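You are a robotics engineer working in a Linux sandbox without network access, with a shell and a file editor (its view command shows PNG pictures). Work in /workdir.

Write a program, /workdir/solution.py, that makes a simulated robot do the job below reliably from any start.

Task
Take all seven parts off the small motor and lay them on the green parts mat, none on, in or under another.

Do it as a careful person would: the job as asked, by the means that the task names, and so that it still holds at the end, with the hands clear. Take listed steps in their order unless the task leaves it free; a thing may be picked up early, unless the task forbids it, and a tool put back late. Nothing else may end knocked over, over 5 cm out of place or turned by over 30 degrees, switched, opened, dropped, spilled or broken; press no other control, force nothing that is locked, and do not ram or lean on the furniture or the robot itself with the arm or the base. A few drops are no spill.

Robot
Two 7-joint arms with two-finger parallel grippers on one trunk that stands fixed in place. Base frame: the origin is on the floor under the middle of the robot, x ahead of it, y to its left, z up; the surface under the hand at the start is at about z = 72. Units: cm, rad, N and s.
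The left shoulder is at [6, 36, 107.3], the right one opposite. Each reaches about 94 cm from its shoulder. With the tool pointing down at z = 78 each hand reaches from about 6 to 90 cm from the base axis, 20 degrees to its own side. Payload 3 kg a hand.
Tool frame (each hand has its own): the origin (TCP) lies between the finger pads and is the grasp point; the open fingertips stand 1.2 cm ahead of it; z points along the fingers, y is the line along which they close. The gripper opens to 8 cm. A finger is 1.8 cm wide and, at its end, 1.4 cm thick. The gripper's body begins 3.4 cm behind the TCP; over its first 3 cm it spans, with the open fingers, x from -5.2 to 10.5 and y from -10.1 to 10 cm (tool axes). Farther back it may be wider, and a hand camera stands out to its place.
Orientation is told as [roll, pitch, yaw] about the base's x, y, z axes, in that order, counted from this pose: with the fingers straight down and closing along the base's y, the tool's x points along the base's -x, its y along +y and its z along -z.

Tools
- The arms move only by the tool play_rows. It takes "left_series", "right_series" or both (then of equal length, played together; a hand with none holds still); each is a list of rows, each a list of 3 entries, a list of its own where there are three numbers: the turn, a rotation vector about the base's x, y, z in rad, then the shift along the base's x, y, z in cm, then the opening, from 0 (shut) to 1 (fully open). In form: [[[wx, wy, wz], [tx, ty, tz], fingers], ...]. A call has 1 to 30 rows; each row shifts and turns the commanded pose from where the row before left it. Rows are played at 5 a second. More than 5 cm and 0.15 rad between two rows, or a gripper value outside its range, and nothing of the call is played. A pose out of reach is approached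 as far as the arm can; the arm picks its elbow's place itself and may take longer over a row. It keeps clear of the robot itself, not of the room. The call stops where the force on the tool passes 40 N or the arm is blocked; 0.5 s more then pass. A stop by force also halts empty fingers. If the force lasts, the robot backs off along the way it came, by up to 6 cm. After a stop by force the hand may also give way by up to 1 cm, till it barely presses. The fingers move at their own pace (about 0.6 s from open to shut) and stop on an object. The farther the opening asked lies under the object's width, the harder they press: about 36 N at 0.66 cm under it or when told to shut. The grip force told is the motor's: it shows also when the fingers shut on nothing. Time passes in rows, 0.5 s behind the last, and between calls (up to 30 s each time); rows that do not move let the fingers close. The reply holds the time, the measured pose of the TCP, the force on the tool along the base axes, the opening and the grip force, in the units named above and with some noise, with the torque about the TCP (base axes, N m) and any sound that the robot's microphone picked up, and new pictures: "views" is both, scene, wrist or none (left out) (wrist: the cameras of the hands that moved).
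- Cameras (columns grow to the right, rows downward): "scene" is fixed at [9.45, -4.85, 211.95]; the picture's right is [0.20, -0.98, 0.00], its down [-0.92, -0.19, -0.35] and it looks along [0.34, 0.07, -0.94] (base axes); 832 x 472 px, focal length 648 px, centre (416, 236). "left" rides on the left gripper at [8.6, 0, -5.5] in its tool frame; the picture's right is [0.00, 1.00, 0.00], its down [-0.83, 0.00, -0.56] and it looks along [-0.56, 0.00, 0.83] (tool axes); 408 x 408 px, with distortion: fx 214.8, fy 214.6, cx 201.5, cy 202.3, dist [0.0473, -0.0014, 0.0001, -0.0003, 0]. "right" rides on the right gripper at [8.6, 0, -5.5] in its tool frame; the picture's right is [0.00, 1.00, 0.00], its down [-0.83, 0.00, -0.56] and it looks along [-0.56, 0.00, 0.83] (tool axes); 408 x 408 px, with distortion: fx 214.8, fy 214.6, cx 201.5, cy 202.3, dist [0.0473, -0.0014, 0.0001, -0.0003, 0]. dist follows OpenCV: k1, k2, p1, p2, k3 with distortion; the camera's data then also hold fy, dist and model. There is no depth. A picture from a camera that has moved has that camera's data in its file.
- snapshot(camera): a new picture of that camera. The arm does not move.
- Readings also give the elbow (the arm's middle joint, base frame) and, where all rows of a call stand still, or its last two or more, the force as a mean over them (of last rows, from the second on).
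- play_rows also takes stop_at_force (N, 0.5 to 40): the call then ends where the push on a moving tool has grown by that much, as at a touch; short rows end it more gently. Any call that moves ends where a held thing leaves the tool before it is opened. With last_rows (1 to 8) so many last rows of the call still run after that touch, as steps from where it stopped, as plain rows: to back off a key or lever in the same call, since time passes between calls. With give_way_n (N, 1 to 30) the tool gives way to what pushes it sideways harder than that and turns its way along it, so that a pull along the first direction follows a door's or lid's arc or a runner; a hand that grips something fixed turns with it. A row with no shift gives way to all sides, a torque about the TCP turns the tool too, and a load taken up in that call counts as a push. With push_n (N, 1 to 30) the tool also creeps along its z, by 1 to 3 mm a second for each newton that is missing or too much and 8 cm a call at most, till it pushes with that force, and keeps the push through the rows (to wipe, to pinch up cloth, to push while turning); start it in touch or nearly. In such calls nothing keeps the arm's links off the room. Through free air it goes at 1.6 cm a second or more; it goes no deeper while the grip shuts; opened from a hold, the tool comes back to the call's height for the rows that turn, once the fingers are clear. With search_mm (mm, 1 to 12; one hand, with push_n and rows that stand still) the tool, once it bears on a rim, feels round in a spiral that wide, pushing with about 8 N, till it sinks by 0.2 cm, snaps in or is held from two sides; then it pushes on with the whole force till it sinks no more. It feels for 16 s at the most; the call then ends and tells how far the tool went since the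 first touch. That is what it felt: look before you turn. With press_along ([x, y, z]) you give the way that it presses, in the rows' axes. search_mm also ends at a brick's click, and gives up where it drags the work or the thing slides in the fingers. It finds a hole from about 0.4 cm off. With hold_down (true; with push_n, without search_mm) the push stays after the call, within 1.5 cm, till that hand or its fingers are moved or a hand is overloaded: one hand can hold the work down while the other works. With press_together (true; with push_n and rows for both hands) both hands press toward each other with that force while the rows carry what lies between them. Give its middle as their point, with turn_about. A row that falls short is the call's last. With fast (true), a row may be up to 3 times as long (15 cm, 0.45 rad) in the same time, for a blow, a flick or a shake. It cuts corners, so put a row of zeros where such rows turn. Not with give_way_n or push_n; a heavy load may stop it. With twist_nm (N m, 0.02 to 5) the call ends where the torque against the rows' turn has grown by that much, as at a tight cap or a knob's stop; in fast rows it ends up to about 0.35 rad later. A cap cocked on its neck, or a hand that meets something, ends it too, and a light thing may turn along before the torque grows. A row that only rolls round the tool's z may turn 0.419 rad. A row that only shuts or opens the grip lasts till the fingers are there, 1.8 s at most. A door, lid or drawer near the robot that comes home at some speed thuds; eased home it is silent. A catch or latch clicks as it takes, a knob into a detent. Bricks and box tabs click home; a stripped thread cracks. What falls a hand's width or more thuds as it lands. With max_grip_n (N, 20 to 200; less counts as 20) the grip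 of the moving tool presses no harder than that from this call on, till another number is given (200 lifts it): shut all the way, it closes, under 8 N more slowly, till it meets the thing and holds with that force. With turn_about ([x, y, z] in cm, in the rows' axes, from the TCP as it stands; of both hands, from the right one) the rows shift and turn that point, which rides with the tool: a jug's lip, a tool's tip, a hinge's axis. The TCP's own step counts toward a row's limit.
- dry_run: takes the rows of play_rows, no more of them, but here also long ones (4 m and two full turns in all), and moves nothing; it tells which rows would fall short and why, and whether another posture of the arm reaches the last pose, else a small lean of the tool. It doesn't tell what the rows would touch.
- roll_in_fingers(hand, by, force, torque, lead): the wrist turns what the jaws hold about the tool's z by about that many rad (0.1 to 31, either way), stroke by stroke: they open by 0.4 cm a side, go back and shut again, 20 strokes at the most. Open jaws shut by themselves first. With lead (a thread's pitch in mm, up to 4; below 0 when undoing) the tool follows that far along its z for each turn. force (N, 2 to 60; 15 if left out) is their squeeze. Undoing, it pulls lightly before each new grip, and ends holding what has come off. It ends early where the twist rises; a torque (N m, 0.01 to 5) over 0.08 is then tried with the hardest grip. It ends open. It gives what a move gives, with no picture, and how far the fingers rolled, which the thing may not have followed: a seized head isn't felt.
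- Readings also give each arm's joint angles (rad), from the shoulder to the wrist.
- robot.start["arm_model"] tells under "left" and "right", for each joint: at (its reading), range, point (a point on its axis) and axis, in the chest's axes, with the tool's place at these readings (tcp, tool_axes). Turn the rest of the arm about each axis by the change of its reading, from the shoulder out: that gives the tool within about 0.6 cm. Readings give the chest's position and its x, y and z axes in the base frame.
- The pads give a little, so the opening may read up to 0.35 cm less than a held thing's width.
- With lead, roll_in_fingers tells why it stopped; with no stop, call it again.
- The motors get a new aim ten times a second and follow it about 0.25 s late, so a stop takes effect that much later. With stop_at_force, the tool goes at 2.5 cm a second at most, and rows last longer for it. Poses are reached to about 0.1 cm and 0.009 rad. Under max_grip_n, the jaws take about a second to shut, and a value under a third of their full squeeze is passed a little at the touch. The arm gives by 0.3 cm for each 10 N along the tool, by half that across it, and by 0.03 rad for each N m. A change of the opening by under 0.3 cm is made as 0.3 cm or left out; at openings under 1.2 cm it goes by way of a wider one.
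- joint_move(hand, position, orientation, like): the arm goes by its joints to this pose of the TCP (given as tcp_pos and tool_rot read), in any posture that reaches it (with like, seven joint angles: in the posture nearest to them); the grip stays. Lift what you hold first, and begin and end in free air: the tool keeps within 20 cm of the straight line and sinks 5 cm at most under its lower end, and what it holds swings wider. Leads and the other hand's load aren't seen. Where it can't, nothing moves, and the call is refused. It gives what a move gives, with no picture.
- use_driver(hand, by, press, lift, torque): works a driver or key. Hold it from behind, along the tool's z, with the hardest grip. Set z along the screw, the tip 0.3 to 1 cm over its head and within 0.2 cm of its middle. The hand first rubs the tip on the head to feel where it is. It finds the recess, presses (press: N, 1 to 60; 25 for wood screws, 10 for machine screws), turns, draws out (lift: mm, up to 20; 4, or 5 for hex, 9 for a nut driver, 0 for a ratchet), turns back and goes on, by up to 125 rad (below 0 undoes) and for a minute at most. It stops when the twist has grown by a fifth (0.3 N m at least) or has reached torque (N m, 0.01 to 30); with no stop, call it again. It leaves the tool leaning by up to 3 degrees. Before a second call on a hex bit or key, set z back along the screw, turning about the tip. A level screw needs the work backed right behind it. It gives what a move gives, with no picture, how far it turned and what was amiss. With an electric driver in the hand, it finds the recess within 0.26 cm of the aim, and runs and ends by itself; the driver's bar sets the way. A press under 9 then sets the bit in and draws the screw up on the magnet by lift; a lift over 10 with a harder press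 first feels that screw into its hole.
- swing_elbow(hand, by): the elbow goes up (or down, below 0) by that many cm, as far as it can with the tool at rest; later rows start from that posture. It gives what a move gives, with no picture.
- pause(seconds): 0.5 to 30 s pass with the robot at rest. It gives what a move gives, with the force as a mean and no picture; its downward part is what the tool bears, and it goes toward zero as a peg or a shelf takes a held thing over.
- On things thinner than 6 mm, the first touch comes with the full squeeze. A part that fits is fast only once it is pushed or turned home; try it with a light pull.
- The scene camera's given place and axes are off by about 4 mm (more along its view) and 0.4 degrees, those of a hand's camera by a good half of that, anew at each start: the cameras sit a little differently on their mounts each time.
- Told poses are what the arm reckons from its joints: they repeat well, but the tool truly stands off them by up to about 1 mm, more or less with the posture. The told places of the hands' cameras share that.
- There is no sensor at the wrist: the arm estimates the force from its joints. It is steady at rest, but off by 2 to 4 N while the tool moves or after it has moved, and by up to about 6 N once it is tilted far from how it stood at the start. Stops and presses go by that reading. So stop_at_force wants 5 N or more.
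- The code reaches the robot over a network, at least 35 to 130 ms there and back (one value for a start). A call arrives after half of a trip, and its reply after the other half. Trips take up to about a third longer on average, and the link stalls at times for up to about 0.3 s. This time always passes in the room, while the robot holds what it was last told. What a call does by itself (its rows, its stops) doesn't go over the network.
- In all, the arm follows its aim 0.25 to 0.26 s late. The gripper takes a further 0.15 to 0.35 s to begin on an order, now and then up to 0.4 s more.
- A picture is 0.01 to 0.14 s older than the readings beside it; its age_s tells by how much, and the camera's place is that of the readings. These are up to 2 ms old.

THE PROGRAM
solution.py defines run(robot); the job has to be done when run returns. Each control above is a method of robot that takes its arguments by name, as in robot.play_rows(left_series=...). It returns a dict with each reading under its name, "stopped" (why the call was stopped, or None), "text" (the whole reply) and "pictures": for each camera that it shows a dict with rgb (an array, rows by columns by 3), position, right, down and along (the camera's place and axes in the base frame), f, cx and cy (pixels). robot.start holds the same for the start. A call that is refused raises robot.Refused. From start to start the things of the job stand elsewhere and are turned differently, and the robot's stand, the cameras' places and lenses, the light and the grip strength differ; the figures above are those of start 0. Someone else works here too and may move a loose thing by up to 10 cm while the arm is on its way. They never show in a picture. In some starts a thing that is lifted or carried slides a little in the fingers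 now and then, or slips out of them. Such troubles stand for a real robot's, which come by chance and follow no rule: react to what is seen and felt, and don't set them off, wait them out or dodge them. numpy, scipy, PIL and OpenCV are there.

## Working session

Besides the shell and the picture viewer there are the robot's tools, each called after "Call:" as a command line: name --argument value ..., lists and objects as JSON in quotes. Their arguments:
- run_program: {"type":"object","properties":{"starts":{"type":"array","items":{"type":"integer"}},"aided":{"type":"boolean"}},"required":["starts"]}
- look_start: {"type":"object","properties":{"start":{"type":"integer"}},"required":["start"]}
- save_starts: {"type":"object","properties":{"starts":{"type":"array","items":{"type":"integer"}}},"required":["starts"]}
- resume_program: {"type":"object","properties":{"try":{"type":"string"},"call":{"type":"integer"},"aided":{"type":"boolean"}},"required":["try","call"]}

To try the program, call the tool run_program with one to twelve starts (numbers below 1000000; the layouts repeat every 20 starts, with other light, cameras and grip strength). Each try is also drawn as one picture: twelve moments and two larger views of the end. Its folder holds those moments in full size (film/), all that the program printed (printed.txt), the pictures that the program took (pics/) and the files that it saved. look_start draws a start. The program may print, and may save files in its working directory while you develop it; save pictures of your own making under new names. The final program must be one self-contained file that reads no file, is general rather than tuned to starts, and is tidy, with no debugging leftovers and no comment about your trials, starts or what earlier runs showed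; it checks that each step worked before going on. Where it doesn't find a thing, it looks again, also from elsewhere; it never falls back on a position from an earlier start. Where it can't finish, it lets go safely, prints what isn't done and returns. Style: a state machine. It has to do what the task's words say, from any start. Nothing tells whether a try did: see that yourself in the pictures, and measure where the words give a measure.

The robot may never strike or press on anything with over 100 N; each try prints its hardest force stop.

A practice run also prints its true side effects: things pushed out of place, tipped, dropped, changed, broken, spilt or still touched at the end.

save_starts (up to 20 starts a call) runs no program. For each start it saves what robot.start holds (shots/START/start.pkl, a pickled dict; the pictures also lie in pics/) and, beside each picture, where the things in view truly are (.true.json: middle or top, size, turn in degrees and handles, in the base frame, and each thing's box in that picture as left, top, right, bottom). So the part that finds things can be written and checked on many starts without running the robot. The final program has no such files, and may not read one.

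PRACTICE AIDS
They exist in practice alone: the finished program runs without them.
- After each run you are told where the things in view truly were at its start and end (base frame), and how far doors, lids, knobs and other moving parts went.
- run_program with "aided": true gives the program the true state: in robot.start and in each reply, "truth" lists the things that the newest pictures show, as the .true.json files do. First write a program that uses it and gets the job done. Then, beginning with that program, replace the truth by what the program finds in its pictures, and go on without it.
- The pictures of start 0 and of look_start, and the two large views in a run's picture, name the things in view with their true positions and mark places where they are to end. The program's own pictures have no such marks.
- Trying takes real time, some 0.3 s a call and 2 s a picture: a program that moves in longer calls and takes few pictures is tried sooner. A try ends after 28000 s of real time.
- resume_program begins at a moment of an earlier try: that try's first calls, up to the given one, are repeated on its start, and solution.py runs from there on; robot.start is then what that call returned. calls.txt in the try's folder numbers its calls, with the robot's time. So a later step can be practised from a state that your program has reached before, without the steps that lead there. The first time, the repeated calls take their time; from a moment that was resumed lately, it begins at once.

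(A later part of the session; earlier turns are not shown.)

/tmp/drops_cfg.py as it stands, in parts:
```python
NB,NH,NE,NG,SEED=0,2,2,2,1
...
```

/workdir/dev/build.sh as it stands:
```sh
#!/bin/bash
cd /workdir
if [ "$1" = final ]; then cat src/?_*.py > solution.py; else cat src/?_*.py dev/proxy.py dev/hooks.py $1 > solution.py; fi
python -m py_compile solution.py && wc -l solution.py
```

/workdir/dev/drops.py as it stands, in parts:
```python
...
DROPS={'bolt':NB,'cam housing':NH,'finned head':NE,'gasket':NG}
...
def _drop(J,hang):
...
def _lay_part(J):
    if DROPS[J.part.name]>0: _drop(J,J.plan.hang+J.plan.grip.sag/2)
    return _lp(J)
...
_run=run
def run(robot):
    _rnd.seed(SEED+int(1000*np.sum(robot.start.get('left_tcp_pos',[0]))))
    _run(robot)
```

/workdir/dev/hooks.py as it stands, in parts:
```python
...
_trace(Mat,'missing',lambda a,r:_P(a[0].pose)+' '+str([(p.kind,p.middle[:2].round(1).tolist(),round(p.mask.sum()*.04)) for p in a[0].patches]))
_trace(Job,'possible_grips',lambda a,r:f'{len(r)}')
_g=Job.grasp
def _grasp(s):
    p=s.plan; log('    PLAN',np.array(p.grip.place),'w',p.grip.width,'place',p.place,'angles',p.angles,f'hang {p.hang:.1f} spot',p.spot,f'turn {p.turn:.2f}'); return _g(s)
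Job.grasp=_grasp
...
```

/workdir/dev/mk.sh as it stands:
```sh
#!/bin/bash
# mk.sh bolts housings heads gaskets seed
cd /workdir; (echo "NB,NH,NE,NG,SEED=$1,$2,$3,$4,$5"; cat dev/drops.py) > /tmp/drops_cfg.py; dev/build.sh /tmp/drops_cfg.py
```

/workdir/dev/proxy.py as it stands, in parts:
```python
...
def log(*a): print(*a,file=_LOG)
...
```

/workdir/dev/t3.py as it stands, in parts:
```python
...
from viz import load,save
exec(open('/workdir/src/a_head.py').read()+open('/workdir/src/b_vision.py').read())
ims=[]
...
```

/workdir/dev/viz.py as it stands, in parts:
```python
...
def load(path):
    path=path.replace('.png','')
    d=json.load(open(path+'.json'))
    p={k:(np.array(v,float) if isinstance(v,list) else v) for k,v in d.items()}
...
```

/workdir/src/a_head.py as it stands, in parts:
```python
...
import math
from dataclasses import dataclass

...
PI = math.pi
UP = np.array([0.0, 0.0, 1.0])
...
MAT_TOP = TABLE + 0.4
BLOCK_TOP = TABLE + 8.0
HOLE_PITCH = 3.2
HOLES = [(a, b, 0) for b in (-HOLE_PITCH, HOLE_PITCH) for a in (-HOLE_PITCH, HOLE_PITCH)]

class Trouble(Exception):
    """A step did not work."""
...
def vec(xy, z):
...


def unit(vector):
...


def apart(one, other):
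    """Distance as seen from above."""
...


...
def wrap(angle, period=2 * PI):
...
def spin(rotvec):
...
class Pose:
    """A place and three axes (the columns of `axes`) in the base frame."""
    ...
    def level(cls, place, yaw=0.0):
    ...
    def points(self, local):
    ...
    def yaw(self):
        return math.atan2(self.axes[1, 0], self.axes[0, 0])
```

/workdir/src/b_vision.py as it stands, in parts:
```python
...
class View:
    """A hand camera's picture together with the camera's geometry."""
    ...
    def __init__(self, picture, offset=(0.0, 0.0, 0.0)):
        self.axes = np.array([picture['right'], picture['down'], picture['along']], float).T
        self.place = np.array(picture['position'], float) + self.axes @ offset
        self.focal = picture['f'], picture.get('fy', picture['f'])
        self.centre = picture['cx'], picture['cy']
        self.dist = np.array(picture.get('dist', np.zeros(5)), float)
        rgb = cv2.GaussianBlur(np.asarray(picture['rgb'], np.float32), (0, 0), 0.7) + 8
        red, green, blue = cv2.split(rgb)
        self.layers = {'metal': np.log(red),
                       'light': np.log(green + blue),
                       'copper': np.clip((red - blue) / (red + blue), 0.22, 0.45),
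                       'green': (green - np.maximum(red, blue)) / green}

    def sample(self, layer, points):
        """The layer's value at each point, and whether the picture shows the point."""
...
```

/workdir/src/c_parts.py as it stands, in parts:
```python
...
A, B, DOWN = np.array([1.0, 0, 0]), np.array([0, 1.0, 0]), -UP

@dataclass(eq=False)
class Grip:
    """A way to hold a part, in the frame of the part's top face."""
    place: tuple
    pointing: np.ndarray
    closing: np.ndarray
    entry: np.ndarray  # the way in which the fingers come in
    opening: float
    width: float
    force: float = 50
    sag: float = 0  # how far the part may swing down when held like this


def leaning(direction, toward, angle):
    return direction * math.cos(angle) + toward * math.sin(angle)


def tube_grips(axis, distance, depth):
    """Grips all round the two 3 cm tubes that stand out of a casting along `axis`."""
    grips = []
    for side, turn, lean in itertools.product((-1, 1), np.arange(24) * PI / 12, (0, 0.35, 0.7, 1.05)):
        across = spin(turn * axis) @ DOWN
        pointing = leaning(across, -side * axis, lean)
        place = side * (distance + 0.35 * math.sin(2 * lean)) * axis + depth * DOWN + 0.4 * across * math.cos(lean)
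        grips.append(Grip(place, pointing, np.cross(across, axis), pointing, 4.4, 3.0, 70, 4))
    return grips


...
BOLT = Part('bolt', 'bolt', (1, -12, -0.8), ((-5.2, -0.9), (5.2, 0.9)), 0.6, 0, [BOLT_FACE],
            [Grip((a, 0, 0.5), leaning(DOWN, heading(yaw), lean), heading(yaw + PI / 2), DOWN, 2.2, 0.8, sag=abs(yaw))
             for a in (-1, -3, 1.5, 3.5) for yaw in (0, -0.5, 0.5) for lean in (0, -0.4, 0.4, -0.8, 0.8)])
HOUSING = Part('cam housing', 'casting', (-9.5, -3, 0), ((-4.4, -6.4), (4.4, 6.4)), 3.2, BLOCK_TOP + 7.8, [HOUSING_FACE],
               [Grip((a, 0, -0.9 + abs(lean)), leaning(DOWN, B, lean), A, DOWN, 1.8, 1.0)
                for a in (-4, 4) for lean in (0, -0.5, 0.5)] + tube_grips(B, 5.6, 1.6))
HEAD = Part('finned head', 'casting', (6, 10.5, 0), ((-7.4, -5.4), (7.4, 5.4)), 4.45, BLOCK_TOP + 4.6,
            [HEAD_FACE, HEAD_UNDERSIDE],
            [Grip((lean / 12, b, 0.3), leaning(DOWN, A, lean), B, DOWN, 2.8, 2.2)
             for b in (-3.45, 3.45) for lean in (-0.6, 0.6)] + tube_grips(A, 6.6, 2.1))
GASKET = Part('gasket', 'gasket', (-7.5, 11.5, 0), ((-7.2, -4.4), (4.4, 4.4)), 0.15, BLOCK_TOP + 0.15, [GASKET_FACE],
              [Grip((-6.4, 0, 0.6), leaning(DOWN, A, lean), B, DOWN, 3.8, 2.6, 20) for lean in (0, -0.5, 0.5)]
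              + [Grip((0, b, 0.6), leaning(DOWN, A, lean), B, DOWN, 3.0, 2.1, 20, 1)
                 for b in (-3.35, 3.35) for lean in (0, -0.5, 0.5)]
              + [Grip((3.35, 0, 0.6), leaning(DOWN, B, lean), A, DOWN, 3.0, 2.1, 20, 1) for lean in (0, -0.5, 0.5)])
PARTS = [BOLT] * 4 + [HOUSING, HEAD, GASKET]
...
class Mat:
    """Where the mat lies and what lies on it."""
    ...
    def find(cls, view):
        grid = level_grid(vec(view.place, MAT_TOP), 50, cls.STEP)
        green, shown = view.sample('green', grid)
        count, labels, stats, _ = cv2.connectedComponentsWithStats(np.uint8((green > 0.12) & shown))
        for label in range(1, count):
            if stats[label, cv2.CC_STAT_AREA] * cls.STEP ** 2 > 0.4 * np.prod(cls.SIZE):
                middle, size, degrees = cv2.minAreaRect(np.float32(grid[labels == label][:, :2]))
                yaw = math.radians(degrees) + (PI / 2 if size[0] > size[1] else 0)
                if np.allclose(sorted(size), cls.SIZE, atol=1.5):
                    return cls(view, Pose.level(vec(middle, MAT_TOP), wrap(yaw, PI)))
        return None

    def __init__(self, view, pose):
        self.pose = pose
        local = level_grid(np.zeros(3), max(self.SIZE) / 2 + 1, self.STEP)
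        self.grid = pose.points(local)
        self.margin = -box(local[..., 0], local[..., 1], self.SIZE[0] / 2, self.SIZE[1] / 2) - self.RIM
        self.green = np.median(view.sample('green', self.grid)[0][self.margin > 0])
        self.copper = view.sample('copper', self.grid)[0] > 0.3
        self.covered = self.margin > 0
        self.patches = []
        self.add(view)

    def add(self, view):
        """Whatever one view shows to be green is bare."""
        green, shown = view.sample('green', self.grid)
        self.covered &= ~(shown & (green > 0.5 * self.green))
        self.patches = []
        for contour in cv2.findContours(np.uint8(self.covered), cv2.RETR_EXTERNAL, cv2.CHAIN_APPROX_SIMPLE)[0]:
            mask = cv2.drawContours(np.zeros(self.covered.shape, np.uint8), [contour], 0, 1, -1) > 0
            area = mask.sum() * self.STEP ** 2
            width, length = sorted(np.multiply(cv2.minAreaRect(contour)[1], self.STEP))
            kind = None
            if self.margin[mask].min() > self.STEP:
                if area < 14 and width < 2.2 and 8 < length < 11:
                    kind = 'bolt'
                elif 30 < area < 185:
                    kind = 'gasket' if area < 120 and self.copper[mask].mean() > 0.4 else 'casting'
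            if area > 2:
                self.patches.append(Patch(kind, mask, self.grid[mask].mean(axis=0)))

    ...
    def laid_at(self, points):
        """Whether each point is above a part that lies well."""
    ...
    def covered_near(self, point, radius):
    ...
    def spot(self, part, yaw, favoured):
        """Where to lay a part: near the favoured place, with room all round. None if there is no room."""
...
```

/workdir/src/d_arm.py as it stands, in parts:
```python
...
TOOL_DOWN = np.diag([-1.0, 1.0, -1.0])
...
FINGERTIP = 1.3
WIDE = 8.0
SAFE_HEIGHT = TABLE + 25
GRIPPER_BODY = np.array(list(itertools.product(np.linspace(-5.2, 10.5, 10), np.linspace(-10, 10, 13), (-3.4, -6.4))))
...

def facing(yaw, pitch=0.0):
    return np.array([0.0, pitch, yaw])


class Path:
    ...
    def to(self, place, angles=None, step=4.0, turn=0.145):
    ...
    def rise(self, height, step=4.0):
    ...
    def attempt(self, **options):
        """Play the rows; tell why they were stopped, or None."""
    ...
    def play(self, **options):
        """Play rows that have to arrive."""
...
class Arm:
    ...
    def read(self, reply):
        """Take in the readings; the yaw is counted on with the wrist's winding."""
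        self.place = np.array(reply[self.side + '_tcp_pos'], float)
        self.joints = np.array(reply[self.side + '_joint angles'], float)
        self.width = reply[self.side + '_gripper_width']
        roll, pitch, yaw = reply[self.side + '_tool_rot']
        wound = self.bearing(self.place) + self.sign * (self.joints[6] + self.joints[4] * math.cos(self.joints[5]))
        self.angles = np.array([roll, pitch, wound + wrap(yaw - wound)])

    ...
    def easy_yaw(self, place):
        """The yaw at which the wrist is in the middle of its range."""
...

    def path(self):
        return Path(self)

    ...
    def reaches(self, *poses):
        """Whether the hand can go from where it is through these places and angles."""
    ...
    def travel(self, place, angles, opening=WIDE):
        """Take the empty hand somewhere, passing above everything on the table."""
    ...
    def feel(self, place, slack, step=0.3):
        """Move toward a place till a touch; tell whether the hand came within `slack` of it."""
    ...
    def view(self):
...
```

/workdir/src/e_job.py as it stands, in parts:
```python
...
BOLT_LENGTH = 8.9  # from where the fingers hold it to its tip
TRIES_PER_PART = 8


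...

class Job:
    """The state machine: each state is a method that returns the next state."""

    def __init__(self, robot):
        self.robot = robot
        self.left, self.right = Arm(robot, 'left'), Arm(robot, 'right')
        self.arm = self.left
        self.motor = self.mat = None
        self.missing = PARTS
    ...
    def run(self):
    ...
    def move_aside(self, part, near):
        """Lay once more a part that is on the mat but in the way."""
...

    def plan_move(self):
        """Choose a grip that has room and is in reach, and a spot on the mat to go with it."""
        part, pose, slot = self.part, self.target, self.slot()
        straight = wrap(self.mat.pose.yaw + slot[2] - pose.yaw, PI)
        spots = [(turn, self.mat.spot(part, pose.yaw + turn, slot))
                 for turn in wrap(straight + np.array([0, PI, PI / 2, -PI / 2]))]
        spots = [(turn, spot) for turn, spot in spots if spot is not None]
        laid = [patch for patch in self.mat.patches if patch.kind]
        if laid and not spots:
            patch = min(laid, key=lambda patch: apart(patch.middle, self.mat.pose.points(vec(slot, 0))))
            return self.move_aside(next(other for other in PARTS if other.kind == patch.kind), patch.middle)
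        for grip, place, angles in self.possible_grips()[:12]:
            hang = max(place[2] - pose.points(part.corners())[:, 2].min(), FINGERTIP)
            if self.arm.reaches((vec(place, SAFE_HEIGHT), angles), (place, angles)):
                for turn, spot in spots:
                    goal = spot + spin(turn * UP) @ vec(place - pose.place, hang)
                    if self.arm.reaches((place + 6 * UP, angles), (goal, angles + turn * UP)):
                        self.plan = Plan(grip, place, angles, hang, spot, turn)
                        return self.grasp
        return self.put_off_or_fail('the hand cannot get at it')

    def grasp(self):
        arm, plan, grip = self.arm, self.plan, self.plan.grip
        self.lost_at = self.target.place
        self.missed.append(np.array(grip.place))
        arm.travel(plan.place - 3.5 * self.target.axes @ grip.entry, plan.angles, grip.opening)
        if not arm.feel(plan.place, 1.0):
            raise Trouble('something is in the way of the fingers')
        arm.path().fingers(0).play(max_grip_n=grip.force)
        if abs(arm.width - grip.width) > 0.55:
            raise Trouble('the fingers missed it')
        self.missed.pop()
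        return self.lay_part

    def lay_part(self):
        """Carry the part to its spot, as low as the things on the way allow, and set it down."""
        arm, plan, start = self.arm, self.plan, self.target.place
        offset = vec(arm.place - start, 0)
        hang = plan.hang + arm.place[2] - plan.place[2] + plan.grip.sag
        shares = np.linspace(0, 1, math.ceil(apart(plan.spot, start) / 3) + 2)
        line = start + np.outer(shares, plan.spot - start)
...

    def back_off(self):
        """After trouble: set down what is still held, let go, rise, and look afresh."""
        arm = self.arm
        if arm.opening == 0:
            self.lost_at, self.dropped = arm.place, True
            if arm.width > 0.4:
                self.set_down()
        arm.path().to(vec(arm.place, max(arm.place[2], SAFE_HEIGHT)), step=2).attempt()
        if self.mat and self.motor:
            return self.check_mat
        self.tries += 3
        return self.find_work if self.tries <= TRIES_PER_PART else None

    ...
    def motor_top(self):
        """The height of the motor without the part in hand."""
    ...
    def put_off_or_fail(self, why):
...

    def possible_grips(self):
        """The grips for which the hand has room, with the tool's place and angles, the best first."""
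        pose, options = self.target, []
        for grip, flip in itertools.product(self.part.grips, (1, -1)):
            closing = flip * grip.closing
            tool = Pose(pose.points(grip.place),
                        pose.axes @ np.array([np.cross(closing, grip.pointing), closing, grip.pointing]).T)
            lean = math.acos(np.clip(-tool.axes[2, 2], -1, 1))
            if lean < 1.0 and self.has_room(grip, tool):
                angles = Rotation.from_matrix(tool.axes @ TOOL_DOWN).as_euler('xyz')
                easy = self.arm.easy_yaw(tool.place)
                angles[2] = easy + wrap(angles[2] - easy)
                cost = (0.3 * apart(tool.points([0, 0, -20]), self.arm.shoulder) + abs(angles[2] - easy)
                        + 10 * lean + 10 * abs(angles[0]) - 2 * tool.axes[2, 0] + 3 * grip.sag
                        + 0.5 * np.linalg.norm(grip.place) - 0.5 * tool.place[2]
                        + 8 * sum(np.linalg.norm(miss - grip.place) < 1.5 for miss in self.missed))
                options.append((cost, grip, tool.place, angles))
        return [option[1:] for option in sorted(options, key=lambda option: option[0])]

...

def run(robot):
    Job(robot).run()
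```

```bash
cd /workdir; cp -r src src_v2; python - <<'E'
import re
def sub(path,old,new,count=1):
    s=open(path).read(); assert s.count(old)>=1,(path,old); open(path,'w').write(s.replace(old,new,count))
# --- geometry
sub('src/a_head.py','''        return math.atan2(self.axes[1, 0], self.axes[0, 0])
''','''        return math.atan2(self.axes[1, 0], self.axes[0, 0])

    def turned(self, rotvec):
        return Pose(self.place, spin(rotvec) @ self.axes)

    def levelling(self):
        """The least turn after which it lies flat, either side up."""
        normal = self.axes[:, 2] * math.copysign(1, self.axes[2, 2])
        return unit(np.cross(normal, UP)) * math.acos(min(normal[2], 1))
''')
# --- vision
sub('src/b_vision.py',"""'green': (green - np.maximum(red, blue)) / green}""","""'hue': (green - np.maximum(red, blue)) / green,
                       'green': green - (red + blue) / 2}""")
# --- mat
sub('src/c_parts.py',"""        green, shown = view.sample('green', grid)
        count, labels, stats, _ = cv2.connectedComponentsWithStats(np.uint8((green > 0.12) & shown))""","""        hue, shown = view.sample('hue', grid)
        count, labels, stats, _ = cv2.connectedComponentsWithStats(np.uint8((hue > 0.12) & shown))""")
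sub('src/c_parts.py',"""        self.green = np.median(view.sample('green', self.grid)[0][self.margin > 0])
""","")
sub('src/c_parts.py',"""        self.covered &= ~(shown & (green > 0.5 * self.green))
""","""        shown &= self.margin > 0
        if shown.any():
            self.covered &= ~(shown & (green > 0.37 * np.percentile(green[shown], 75)))
""")
sub('src/c_parts.py',"if area < 14 and width < 2.2 and 8 < length < 11:","if area < 15 and width < 2.3 and 8 < length < 11:")
# --- grips
sub('src/c_parts.py',"""    sag: float = 0  # how far the part may swing down when held like this
""","""    risk: float = 0  # counts against the grip when one is chosen
    sag: float = 0  # how far the part may swing down when held like this

    def tool(self, pose):
        \"\"\"The tool's pose for a part at this pose.\"\"\"
        axes = np.array([np.cross(self.closing, self.pointing), self.closing, self.pointing]).T
        return Pose(pose.points(self.place), pose.axes @ axes)
""")
sub('src/c_parts.py',"(0, 0.35, 0.7, 1.05)):","(0, 0.35, 0.7, 0.9, 1.05)):")
sub('src/c_parts.py',"pointing, 4.4, 3.0, 70, 4))","pointing, 4.4, 3.0, 70, risk=12, sag=4))")
sub('src/c_parts.py',"2.2, 0.8, sag=abs(yaw))","2.2, 0.8,\n                  risk=3 * abs(yaw))")
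sub('src/c_parts.py',"""B, DOWN, 2.8, 2.2)
             for b in (-3.45, 3.45)""","""B, DOWN, 2.9, 2.2)
             for b in (-3.35, 3.35)""")
sub('src/c_parts.py',"2.1, 20, 1)","2.1, 20, risk=3)",2)
# --- arm
sub('src/d_arm.py',"""    def path(self):
""","""    def angles_for(self, tool, near=None):
        \"\"\"Roll, pitch and yaw of a tool pose, wound to be nearest to the yaw `near` or else to the easy one.\"\"\"
        roll, pitch, yaw = Rotation.from_matrix(tool.axes @ TOOL_DOWN).as_euler('xyz')
        near = self.easy_yaw(tool.place) if near is None else near
        return np.array([roll, pitch, near + wrap(yaw - near)])

    def path(self):
""")
s=open('src/e_job.py').read()
def between(a,b,new):
    global s
    i=s.index(a); j=s.index(b,i); s=s[:i]+new+s[j:]
between('@dataclass\nclass Plan','class Job:','''@dataclass
class Plan:
    """How to take a part, how to turn it on the way, and where to lay it."""
    part: Part
    grip: Grip
    start: Pose
    levelling: np.ndarray
    spot: np.ndarray
    turn: float = 0.0

    def tool(self, share):
        """The tool's pose at this share of the way, were the part as low as the mat there."""
        pose = self.start.turned(share * self.levelling).turned(share * self.turn * UP)
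        shift = vec(share * (self.spot - pose.place), MAT_TOP - pose.points(self.part.corners())[:, 2].min())
        return self.grip.tool(Pose(pose.place + shift, pose.axes))


''')
between('    def plan_move(self):','    def back_off(self):','''    def plan_move(self):
        """Choose a grip that has room and is in reach, and a spot on the mat to go with it."""
        arm, part, slot = self.arm, self.part, self.slot()
        yaw = self.target.turned(self.target.levelling()).yaw
        straight = wrap(self.mat.pose.yaw + slot[2] - yaw, PI)
        spots = [(turn, self.mat.spot(part, yaw + turn, slot))
                 for turn in wrap(straight + np.array([0, PI, PI / 2, -PI / 2]))]
        spots = [(turn, spot) for turn, spot in spots if spot is not None]
        laid = [patch for patch in self.mat.patches if patch.kind]
        if laid and not spots:
            patch = min(laid, key=lambda patch: apart(patch.middle, self.mat.pose.points(vec(slot, 0))))
            return self.move_aside(next(other for other in PARTS if other.kind == patch.kind), patch.middle)
        for self.plan in self.possible_plans()[:12]:
            tool = self.plan.grip.tool(self.target)
            angles = arm.angles_for(tool)
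            if arm.reaches((vec(tool.place, SAFE_HEIGHT), angles), (tool.place, angles)):
                for self.plan.turn, self.plan.spot in spots:
                    end = self.plan.tool(1)
                    if arm.reaches((tool.place + 6 * UP, angles),
                                   (end.place + UP, arm.angles_for(end, angles[2] + self.plan.turn))):
                        return self.grasp
        return self.put_off_or_fail('the hand cannot get at it')

    def grasp(self):
        """Feel the way in, shut the fingers and check their width."""
        arm, grip = self.arm, self.plan.grip
        tool = grip.tool(self.target)
        self.lost_at = self.target.place
        self.missed.append(np.array(grip.place))
        arm.travel(tool.place - APPROACH * self.target.axes @ grip.entry, arm.angles_for(tool), grip.opening)
        if not arm.feel(tool.place, 1.0):
            raise Trouble('something is in the way of the fingers')
        arm.path().fingers(0).play(max_grip_n=grip.force)
        if abs(arm.width - grip.width) > 0.55:
            raise Trouble('the fingers missed it')
        self.missed.pop()
        return self.lay_part

    def lay_part(self):
        """Carry the part to its spot, as low as the things on the way allow, and set it down."""
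        arm, plan, start = self.arm, self.plan, self.target.place
        short = max(arm.place[2] - plan.grip.tool(self.target).place[2], 0)
        shares = np.linspace(0, 1, math.ceil(apart(plan.spot, start) / 3) + 2)
        line = start + np.outer(shares, plan.spot - start)
        from_motor = apart(line, self.motor.place)
        over_motor = from_motor.min() < max(7, from_motor[0] - 0.3)
        floors = [self.motor_top() + 0.5 - MAT_TOP if over_motor and distance < 17 else
                  4.5 * self.mat.covered_near(point, 7) for point, distance in zip(line, from_motor)]
        lifts = np.maximum.accumulate(floors[::-1])[::-1] + short + plan.grip.sag + 2.2
        outward = unit(vec(start - self.motor.place, 0)) * (7 < from_motor[0] < 15)
        path = arm.path().to(arm.place + 2.5 * UP + outward, step=1.4)
        for share, lift in zip(shares, lifts):
            tool = plan.tool(share)
            height = max(tool.place[2] + lift, path.place[2] - 3 * (share > 0))
            if share > 0 or height > path.place[2]:
                path.to(vec(tool.place + outward * (1 - share), height), arm.angles_for(tool, path.angles[2]), step=4.5)
        rest = max(plan.tool(1).place[2] + short, MAT_TOP + FINGERTIP)
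        path.to(vec(path.place, rest + plan.grip.sag + 1.5), step=3).play()
        self.set_down(rest)
        self.lost_at = plan.spot
        return self.check_mat

''')
between('    def possible_grips(self):','def run(robot)','''    def possible_plans(self):
        """A plan for each grip that has room, the best first. Each levels the part as far as its grip allows."""
        pose, options = self.target, []
        levelling = pose.levelling()
        for grip in self.part.grips + [replace(grip, closing=-grip.closing) for grip in self.part.grips]:
            tool = grip.tool(pose)
            if not self.has_room(grip, tool):
                continue
            for share in (1, 0.75, 0.5, 0.25, 0):
                plan = Plan(self.part, grip, pose, share * levelling, pose.place)
                if plan.tool(1).points(GRIPPER_BODY)[:, 2].min() > MAT_TOP + 0.8:
                    break
            roll, _, yaw = self.arm.angles_for(tool)
            cost = (0.3 * apart(tool.points([0, 0, -20]), self.arm.shoulder) + abs(yaw - self.arm.easy_yaw(tool.place))
                    + 10 * lean_of(tool) + 10 * abs(roll) - 2 * tool.axes[2, 0] - 0.5 * tool.place[2]
                    + 0.5 * np.linalg.norm(grip.place) + grip.risk + 40 * (1 - share) * np.linalg.norm(levelling)
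                    + 8 * sum(np.linalg.norm(miss - grip.place) < 1.5 for miss in self.missed))
            options.append((cost, plan))
        return [plan for _, plan in sorted(options, key=lambda option: option[0])]

    def in_motor(self, points):
        top = self.motor_top()
        half = HEAD.outline[1] if top >= HEAD.seat else BLOCK_HALF
        return (np.abs(self.motor.local(points)[..., :2]) < np.add(half, 0.2)).all(axis=-1) & (points[..., 2] < top + 0.3)

    def has_room(self, grip, tool):
        """Whether the gripper stays off the table, the motor, the laid parts and the part itself."""
        body = tool.points(GRIPPER_BODY)
        spread = grip.opening / 2 + np.array([0, 1.5])
        fingers = tool.points(list(itertools.product((-0.9, 0.9), np.r_[spread, -spread], (FINGERTIP, -1, -3))))
        if lean_of(tool) > 1.15 or self.in_motor(np.vstack([body, fingers + 1.5 * UP])).any():
            return False
        if (body[:, 2] < MAT_TOP + np.where(self.mat.laid_at(body), 4.3, 0.8)).any():
            return False
        before = np.vstack([body, fingers]) - APPROACH * self.target.axes @ grip.entry
        local = self.target.local(np.vstack([body] + [before + rise * UP for rise in (1, 3, 5, 8)]))
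        corners = np.array(self.part.corners())
        return not ((local > corners.min(axis=0)) & (local < corners.max(axis=0))).all(axis=-1).any()

    def set_down(self, rest=math.inf):
        """Lower what is held till it bears, pressing a little if it hangs askew above `rest`; let go and rise."""
        arm = self.arm
        for force in (9, 22):
            arm.path().to(vec(arm.place, MAT_TOP + FINGERTIP - 0.4), step=0.3).attempt(stop_at_force=force)
            if arm.place[2] < rest + 0.8:
                break
        arm.path().fingers(min(arm.width + 0.9, WIDE)).play()
        arm.path().rise(4, step=2).play()


''')
s=s.replace("TRIES_PER_PART = 8\n","APPROACH = 3.5  # the last stretch to a grip is felt\nTRIES_PER_PART = 8\n")
open('src/e_job.py','w').write(s)
sub('src/a_head.py',"from dataclasses import dataclass","from dataclasses import dataclass, replace")
sub('src/a_head.py',"HOLE_PITCH = 3.2\n","BLOCK_HALF = 5.6\nHOLE_PITCH = 3.2\n")
sub('src/d_arm.py',"def facing(yaw","def lean_of(tool):\n    return math.acos(np.clip(-tool.axes[2, 2], -1, 1))\n\n\ndef facing(yaw")
sub('dev/hooks.py',"'possible_grips'","'possible_plans'")
sub('dev/hooks.py',"""    p=s.plan; log('    PLAN',np.array(p.grip.place),'w',p.grip.width,'place',p.place,'angles',p.angles,f'hang {p.hang:.1f} spot',p.spot,f'turn {p.turn:.2f}'); return _g(s)""",
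"""    p=s.plan; t=p.grip.tool(s.target); log('    PLAN',np.array(p.grip.place),'w',p.grip.width,'place',t.place,'angles',s.arm.angles_for(t),f'lev {np.linalg.norm(p.levelling):.2f} spot',p.spot[:2],f'turn {p.turn:.2f}'); return _g(s)""")
sub('dev/drops.py',"_drop(J,J.plan.hang+J.plan.grip.sag/2)","_drop(J,max(J.plan.tool(0).place[2]-MAT_TOP,1.3)+.4+J.plan.grip.sag/2)")
E
dev/build.sh
cat > /tmp/p1.py <<'E'
import sys; sys.path.insert(0,'dev'); from viz import *
src=''.join(open(f'src/{n}').read() for n in ('a_head.py','b_vision.py','c_parts.py','d_arm.py','e_job.py')); exec(src)
np.set_printoptions(precision=2,suppress=True,linewidth=200)
class R:
    start={f'{s}_{k}':v for s in('left','right') for k,v in (('tcp_pos',[50,0,100]),('joint angles',[0]*7),('gripper_width',8),('tool_rot',[0,0,0]))}
J=Job(R()); M=np.array([58.6,17,0]); J.motor=Pose.level(vec(M,HOUSING.seat))
J.mat=Mat.find(View(load('runs/024_start32/pics/007_left')))
def case(name,part,centre,rotvec,yaw=0,missing=None):
    J.part=part; J.missing=missing or PARTS[PARTS.index(part):]
    ax=spin(np.radians(rotvec))@spin(math.radians(yaw)*UP); J.target=Pose(M+centre+ax[:,2]*part.height/2,ax)
    ps=J.possible_plans(); print(name,len(ps))
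    for p in ps[:3]:
        t=p.grip.tool(J.target); print('    ',np.array(p.grip.place),p.grip.width,t.place-M,J.arm.angles_for(t),'end',J.arm.angles_for(p.tool(1)),f'left {np.linalg.norm(J.target.levelling()-p.levelling):.2f}')
case('head nominal',HEAD,[0,0,82.4],[0,0,0])
case('housing nominal',HOUSING,[0,0,86.2],[0,0,0])
case('gasket nominal',GASKET,[0,0,80.08],[0,0,0])
for t in (30,50,62): 
  for yaw in (0,30,60,90): case(f'head leaning {t} yaw {yaw}',HEAD,[1,-10.3+(t-50)*.08,77.6+(t-50)*.05+yaw*.012],[t,0,0],yaw)
case('head upside down',HEAD,[1,-14,74.6],[180,0,0],10)
case('head upside down yaw 90',HEAD,[1,-14,74.6],[180,0,0],80)
case('head upside down leaning',HEAD,[1,-10.3,77.6],[230,0,0],10)
for yaw in (0,45,90): case(f'housing leaning {yaw}',HOUSING,[1,-9.5,77.6],[61,0,0],yaw)
for yaw in (0,45,90): case(f'housing flat beside {yaw}',HOUSING,[1,-12.5,74.4],[6,0,0],yaw)
for yaw in (0,45,90,180,270): case(f'gasket leaning {yaw}',GASKET,[1,-8.5,76],[50,0,0],yaw)
E
python /tmp/p1.py
```

```text
1082 solution.pyTraceback (most recent call last):
  File "/tmp/p1.py", line 7, in <module>
    J.mat=Mat.find(View(load('runs/024_start32/pics/007_left')))
                        ~~~~^^^^^^^^^^^^^^^^^^^^^^^^^^^^^^^^^^
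  File "/workdir/dev/viz.py", line 5, in load
    d=json.load(open(path+'.json'))
                ~~~~^^^^^^^^^^^^^^
FileNotFoundError: [Errno 2] No such file or directory: 'runs/024_start32/pics/007_left.json'
```

```bash
cd /workdir; f=$(ls runs/024_start32/pics/*_left.png | sed -n 3p); sed -i "s#runs/024_start32/pics/007_left#$f#" /tmp/p1.py; python /tmp/p1.py
```

```text
head nominal 68
     [0.05 3.35 0.3 ] 2.2 [ 0.05  3.35 84.92] [ 0.    0.6  -3.14] end [ 0.    0.6  -3.14] left 0.00
     [ 0.05 -3.35  0.3 ] 2.2 [ 0.05 -3.35 84.92] [ 0.    0.6  -3.14] end [ 0.    0.6  -3.14] left 0.00
     [0.05 3.35 0.3 ] 2.2 [ 0.05  3.35 84.92] [ 0.  -0.6  0. ] end [ 0.  -0.6  0. ] left 0.00
housing nominal 80
     [-4.   0.  -0.9] 1.0 [-4.   0.  86.9] [ 0.    0.   -1.57] end [ 0.    0.   -1.57] left 0.00
     [ 4.   0.  -0.9] 1.0 [ 4.   0.  86.9] [ 0.    0.   -1.57] end [ 0.    0.   -1.57] left 0.00
     [-4.   0.  -0.9] 1.0 [-4.   0.  86.9] [0.   0.   1.57] end [0.   0.   1.57] left 0.00
gasket nominal 23
     [-6.4  0.   0.6] 2.6 [-6.4   0.   80.75] [ 0.  0. -0.] end [ 0.  0. -0.] left 0.00
     [-6.4  0.   0.6] 2.6 [-6.4   0.   80.75] [ 0.    0.   -3.14] end [ 0.    0.   -3.14] left 0.00
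     [-6.4  0.   0.6] 2.6 [-6.4   0.   80.75] [ 0.    0.5  -3.14] end [ 0.    0.5  -3.14] left 0.00
head leaning 30 yaw 0 12
     [0.05 3.35 0.3 ] 2.2 [  1.05 -10.26  80.46] [-0.61  0.51 -3.47] end [ 0.    0.6  -3.14] left 0.00
     [-0.05  3.35  0.3 ] 2.2 [  0.95 -10.26  80.46] [0.61 0.51 0.33] end [ 0.   0.6 -0. ] left 0.00
     [-6.6  0.  -2.5] 3.0 [ -5.6  -11.76  76.36] [0.52 0.   0.  ] end [0. 0. 0.] left 0.00
head leaning 30 yaw 30 7
     [-0.05  3.35  0.3 ] 2.2 [ -0.72 -10.67  80.58] [0.47 0.29 0.73] end [0.   0.6  0.52] left 0.00
     [-0.05  3.35  0.3 ] 2.2 [ -0.72 -10.67  80.58] [-0.47 -0.29 -2.41] end [-0.   -0.6  -2.62] left 0.00
     [0.05 3.35 0.3 ] 2.2 [ -0.63 -10.63  80.61] [-0.65  0.77 -3.04] end [-0.    0.6  -2.62] left 0.00
head leaning 30 yaw 60 25
     [-0.05  3.35  0.3 ] 2.2 [ -1.93 -11.75  80.32] [-0.25 -0.13 -2.  ] end [ 0.   -0.6  -2.09] left 0.00
     [-0.05  3.35  0.3 ] 2.2 [ -1.93 -11.75  80.32] [0.25 0.13 1.14] end [0.   0.6  1.05] left 0.00
     [-0.05 -3.35  0.3 ] 2.2 [  3.88 -14.65  78.65] [-0.25 -0.13 -2.  ] end [ 0.   -0.6  -2.09] left 0.00
head leaning 30 yaw 90 15
     [-0.05  3.35  0.3 ] 2.2 [ -2.35 -13.21  79.84] [ 0.   -0.08 -1.57] end [ 0.   -0.6  -1.57] left 0.00
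     [-0.05 -3.35  0.3 ] 2.2 [  4.35 -13.21  79.84] [ 0.   -0.08 -1.57] end [ 0.   -0.6  -1.57] left 0.00
     [-0.05  3.35  0.3 ] 2.2 [ -2.35 -13.21  79.84] [0.   0.08 1.57] end [0.   0.6  1.57] left 0.00
head leaning 50 yaw 0 10
     [0.05 3.35 0.3 ] 2.2 [  1.05 -10.08  81.79] [-0.97  0.37 -3.62] end [ 0.    0.6  -3.14] left 0.00
     [-0.05  3.35  0.3 ] 2.2 [  0.95 -10.08  81.79] [0.97 0.37 0.48] end [-0.   0.6 -0. ] left 0.00
     [-6.94 -0.15 -2.36] 3.0 [ -5.94 -10.29  77.39] [-0.44  0.65 -3.42] end [ 0.11  0.7  -3.07] left 0.44
head leaning 50 yaw 30 32
     [-0.05  3.35  0.3 ] 2.2 [ -0.72 -10.39  81.79] [-0.73 -0.05 -2.37] end [ 0.   -0.6  -2.62] left 0.00
     [-0.05  3.35  0.3 ] 2.2 [ -0.72 -10.39  81.79] [0.73 0.05 0.77] end [-0.    0.6   0.52] left 0.00
     [ 6.94 -0.15 -2.36] 3.0 [ 7.09 -8.05 80.43] [0.27 0.28 0.54] end [-0.39  0.55  0.26] left 0.22
head leaning 50 yaw 60 56
     [-0.05  3.35  0.3 ] 2.2 [ -1.93 -11.19  81.19] [-0.4   0.19 -2.  ] end [ 0.   -0.6  -2.09] left 0.00
     [-0.05  3.35  0.3 ] 2.2 [ -1.93 -11.19  81.19] [ 0.4  -0.19  1.14] end [-0.    0.6   1.05] left 0.00
     [-0.05 -3.35  0.3 ] 2.2 [  3.88 -13.34  78.63] [-0.4   0.19 -2.  ] end [ 0.   -0.6  -2.09] left 0.00
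head leaning 50 yaw 90 58
     [-0.05  3.35  0.3 ] 2.2 [ -2.35 -12.27  80.26] [ 0.    0.27 -1.57] end [ 0.   -0.6  -1.57] left 0.00
     [-0.05 -3.35  0.3 ] 2.2 [  4.35 -12.27  80.26] [ 0.    0.27 -1.57] end [ 0.   -0.6  -1.57] left 0.00
     [-0.05  3.35  0.3 ] 2.2 [ -2.35 -12.27  80.26] [ 0.   -0.27  1.57] end [-0.    0.6   1.57] left 0.00
head leaning 62 yaw 0 5
     [ 6.94 -0.22 -2.22] 3.0 [ 7.94 -9.44 78.01] [0.06 0.9  0.04] end [-0.37  0.87 -0.29] left 0.81
     [-6.94 -0.24 -2.16] 3.0 [-5.94 -9.51 78.02] [ 0.36  0.87 -2.87] end [ 0.36  0.87 -2.87] left 1.08
     [ 6.94 -0.18 -2.28] 3.0 [ 7.94 -9.38 78.02] [0.46 0.85 0.35] end [0.04 0.9  0.03] left 0.81
head leaning 62 yaw 30 44
     [-0.05  3.35  0.3 ] 2.2 [ -0.72 -10.22  82.28] [-0.88  0.1  -2.37] end [-0.   -0.6  -2.62] left 0.00
     [-0.05  3.35  0.3 ] 2.2 [ -0.72 -10.22  82.28] [ 0.88 -0.1   0.77] end [0.   0.6  0.52] left 0.00
     [ 6.83  0.   -2.48] 3.0 [ 6.91 -7.52 81.46] [-0.91  0.26 -2.57] end [ 0.   -0.35 -2.62] left 0.00
head leaning 62 yaw 60 71
     [-0.05  3.35  0.3 ] 2.2 [ -1.93 -10.8   81.55] [-0.49  0.37 -2.03] end [ 0.   -0.6  -2.09] left 0.00
     [-0.05  3.35  0.3 ] 2.2 [ -1.93 -10.8   81.55] [ 0.49 -0.37  1.11] end [0.   0.6  1.05] left 0.00
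     [-0.05 -3.35  0.3 ] 2.2 [  3.88 -12.38  78.59] [-0.49  0.37 -2.03] end [ 0.   -0.6  -2.09] left 0.00
head leaning 62 yaw 90 82
     [-0.05  3.35  0.3 ] 2.2 [ -2.35 -11.59  80.42] [ 0.    0.48 -1.57] end [ 0.   -0.6  -1.57] left 0.00
     [-0.05 -3.35  0.3 ] 2.2 [  4.35 -11.59  80.42] [ 0.    0.48 -1.57] end [ 0.   -0.6  -1.57] left 0.00
     [-0.05  3.35  0.3 ] 2.2 [ -2.35 -11.59  80.42] [ 0.   -0.48  1.57] end [-0.    0.6   1.57] left 0.00
head upside down 1
     [ 6.94  0.   -1.79] 3.0 [  7.84 -15.21  74.17] [-0.    0.7  -0.17] end [-0.    0.7  -0.17] left 0.00
head upside down yaw 90 5
     [ 6.6  0.  -1.7] 3.0 [  2.15 -20.5   74.08] [-0.  -0.  -1.4] end [ 0.   0.  -1.4] left 0.00
     [ 6.6  0.  -1.7] 3.0 [  2.15 -20.5   74.08] [ 0.    0.   -4.54] end [-0.   -0.   -4.54] left 0.00
     [ 6.83  0.   -1.72] 3.0 [  2.19 -20.72  74.1 ] [-0.    0.35 -1.4 ] end [ 0.    0.35 -1.4 ] left 0.00
head upside down leaning 0
housing leaning 0 6
     [-4.   0.  -0.4] 1.0 [ -3.   -10.55  78.18] [ 0.   -0.56  1.57] end [0.   0.5  1.57] left 0.00
     [-4.   0.  -0.9] 1.0 [ -3.   -10.11  77.94] [ 0.    1.06 -1.57] end [ 0.    0.   -1.57] left 0.00
     [ 4.   0.  -0.4] 1.0 [  5.   -10.55  78.18] [ 0.   -0.56  1.57] end [0.   0.5  1.57] left 0.00
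housing leaning 45 1
     [ 4.   0.  -0.4] 1.0 [ 3.83 -9.18 80.66] [-0.71 -0.32 -4.  ] end [-0.    0.5  -3.93] left 0.00
housing leaning 90 2
     [ 4.   0.  -0.9] 1.0 [ 1.   -8.17 81.44] [1.06 0.   0.  ] end [ 0.  0. -0.] left 0.00
     [ 4.   0.  -0.9] 1.0 [ 1.   -8.17 81.44] [-1.06 -0.   -3.14] end [-0.    0.   -3.14] left 0.00
housing flat beside 0 9
     [-4.   0.  -0.9] 1.0 [ -3.   -12.57  75.1 ] [ 0.   -0.1   1.57] end [0.   0.   1.57] left 0.00
     [ 4.   0.  -0.9] 1.0 [  5.   -12.57  75.1 ] [ 0.   -0.1   1.57] end [0.   0.   1.57] left 0.00
     [-4.   0.  -0.4] 1.0 [ -3.   -12.63  75.59] [ 0.    0.6  -1.57] end [ 0.    0.5  -1.57] left 0.00
housing flat beside 45 2
     [ 0.  -5.6 -2. ] 3.0 [  4.96 -16.4   73.59] [-0.07 -0.07 -3.92] end [ 0.    0.   -3.93] left 0.00
     [-0.1  -5.6  -1.99] 3.0 [  4.89 -16.47  73.59] [ 0.19 -0.07 -3.92] end [ 0.26  0.   -3.93] left 0.00
housing flat beside 90 4
     [-4.   0.  -0.9] 1.0 [  1.   -16.55  74.68] [0.1 0.  0. ] end [-0.  0.  0.] left 0.00
     [-4.   0.  -0.9] 1.0 [  1.   -16.55  74.68] [-0.1   0.   -3.14] end [ 0.    0.   -3.14] left 0.00
     [-4.   0.  -0.4] 1.0 [  1.   -16.6   75.18] [-0.12  0.5  -3.2 ] end [ 0.    0.5  -3.14] left 0.00
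gasket leaning 0 5
     [3.35 0.   0.6 ] 2.1 [ 4.35 -9.02 76.43] [ 0.   -0.37  1.57] end [0.   0.5  1.57] left 0.00
     [3.35 0.   0.6 ] 2.1 [ 4.35 -9.02 76.43] [ 0.    0.87 -1.57] end [ 0.    0.   -1.57] left 0.00
     [3.35 0.   0.6 ] 2.1 [ 4.35 -9.02 76.43] [ 0.    0.37 -1.57] end [ 0.   -0.28 -1.57] left 0.22
gasket leaning 45 0
gasket leaning 90 8
     [0.   3.35 0.6 ] 2.1 [-2.35 -9.02 76.43] [ 0.   -0.37  1.57] end [-0.    0.5   1.57] left 0.00
     [ 0.   -3.35  0.6 ] 2.1 [ 4.35 -9.02 76.43] [ 0.   -0.37  1.57] end [-0.    0.5   1.57] left 0.00
     [0.   3.35 0.6 ] 2.1 [-2.35 -9.02 76.43] [-0.    0.87 -1.57] end [ 0.    0.   -1.57] left 0.00
gasket leaning 180 5
     [3.35 0.   0.6 ] 2.1 [-2.35 -9.02 76.43] [ 0.   -0.37  1.57] end [-0.    0.5   1.57] left 0.00
     [3.35 0.   0.6 ] 2.1 [-2.35 -9.02 76.43] [ 0.    0.87 -1.57] end [ 0.    0.   -1.57] left 0.00
     [3.35 0.   0.6 ] 2.1 [-2.35 -9.02 76.43] [ 0.    0.37 -1.57] end [ 0.   -0.28 -1.57] left 0.22
gasket leaning 270 10
     [-6.4  0.   0.6] 2.6 [ 1.   -4.9  81.34] [ 0.   -0.37  1.57] end [-0.    0.5   1.57] left 0.00
     [-6.4  0.   0.6] 2.6 [ 1.   -4.9  81.34] [-0.    0.87 -1.57] end [ 0.    0.   -1.57] left 0.00
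     [ 0.   -3.35  0.6 ] 2.1 [-2.35 -9.02 76.43] [ 0.   -0.37  1.57] end [-0.    0.5   1.57] left 0.00
```

```bash
cd /workdir; python - <<'E'
p='src/e_job.py'; s=open(p).read()
i=s.index("        for self.plan in self.possible_plans()"); j=s.index("        return self.put_off_or_fail('the hand cannot")
s=s[:i]+'''        for plan in self.possible_plans()[:12]:
            tool = plan.grip.tool(self.target)
            angles = arm.angles_for(tool)
            if arm.reaches((vec(tool.place, SAFE_HEIGHT), angles), (tool.place, angles)):
                for turn, spot in spots:
                    self.plan = replace(plan, turn=turn, spot=spot)
                    end = self.plan.tool(1)
                    if arm.reaches((tool.place + 6 * UP, angles), (end.place + UP, arm.angles_for(end, angles[2] + turn))):
                        return self.grasp
'''+s[j:]
open(p,'w').write(s)
p='dev/drops.py'; s=open(p).read()
s=s.replace("""    _run(robot)""","""    if SEED>=100:
        k=_rnd.choice(['cam housing','finned head','gasket'] if SEED<200 else ['bolt'])
        for n in DROPS:
            if n!=k: DROPS[n]=0
        log('DROPS',DROPS)
    _run(robot)""")
open(p,'w').write(s)
E
dev/mk.sh 0 3 3 3 101
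```

```text
1134 solution.py
```

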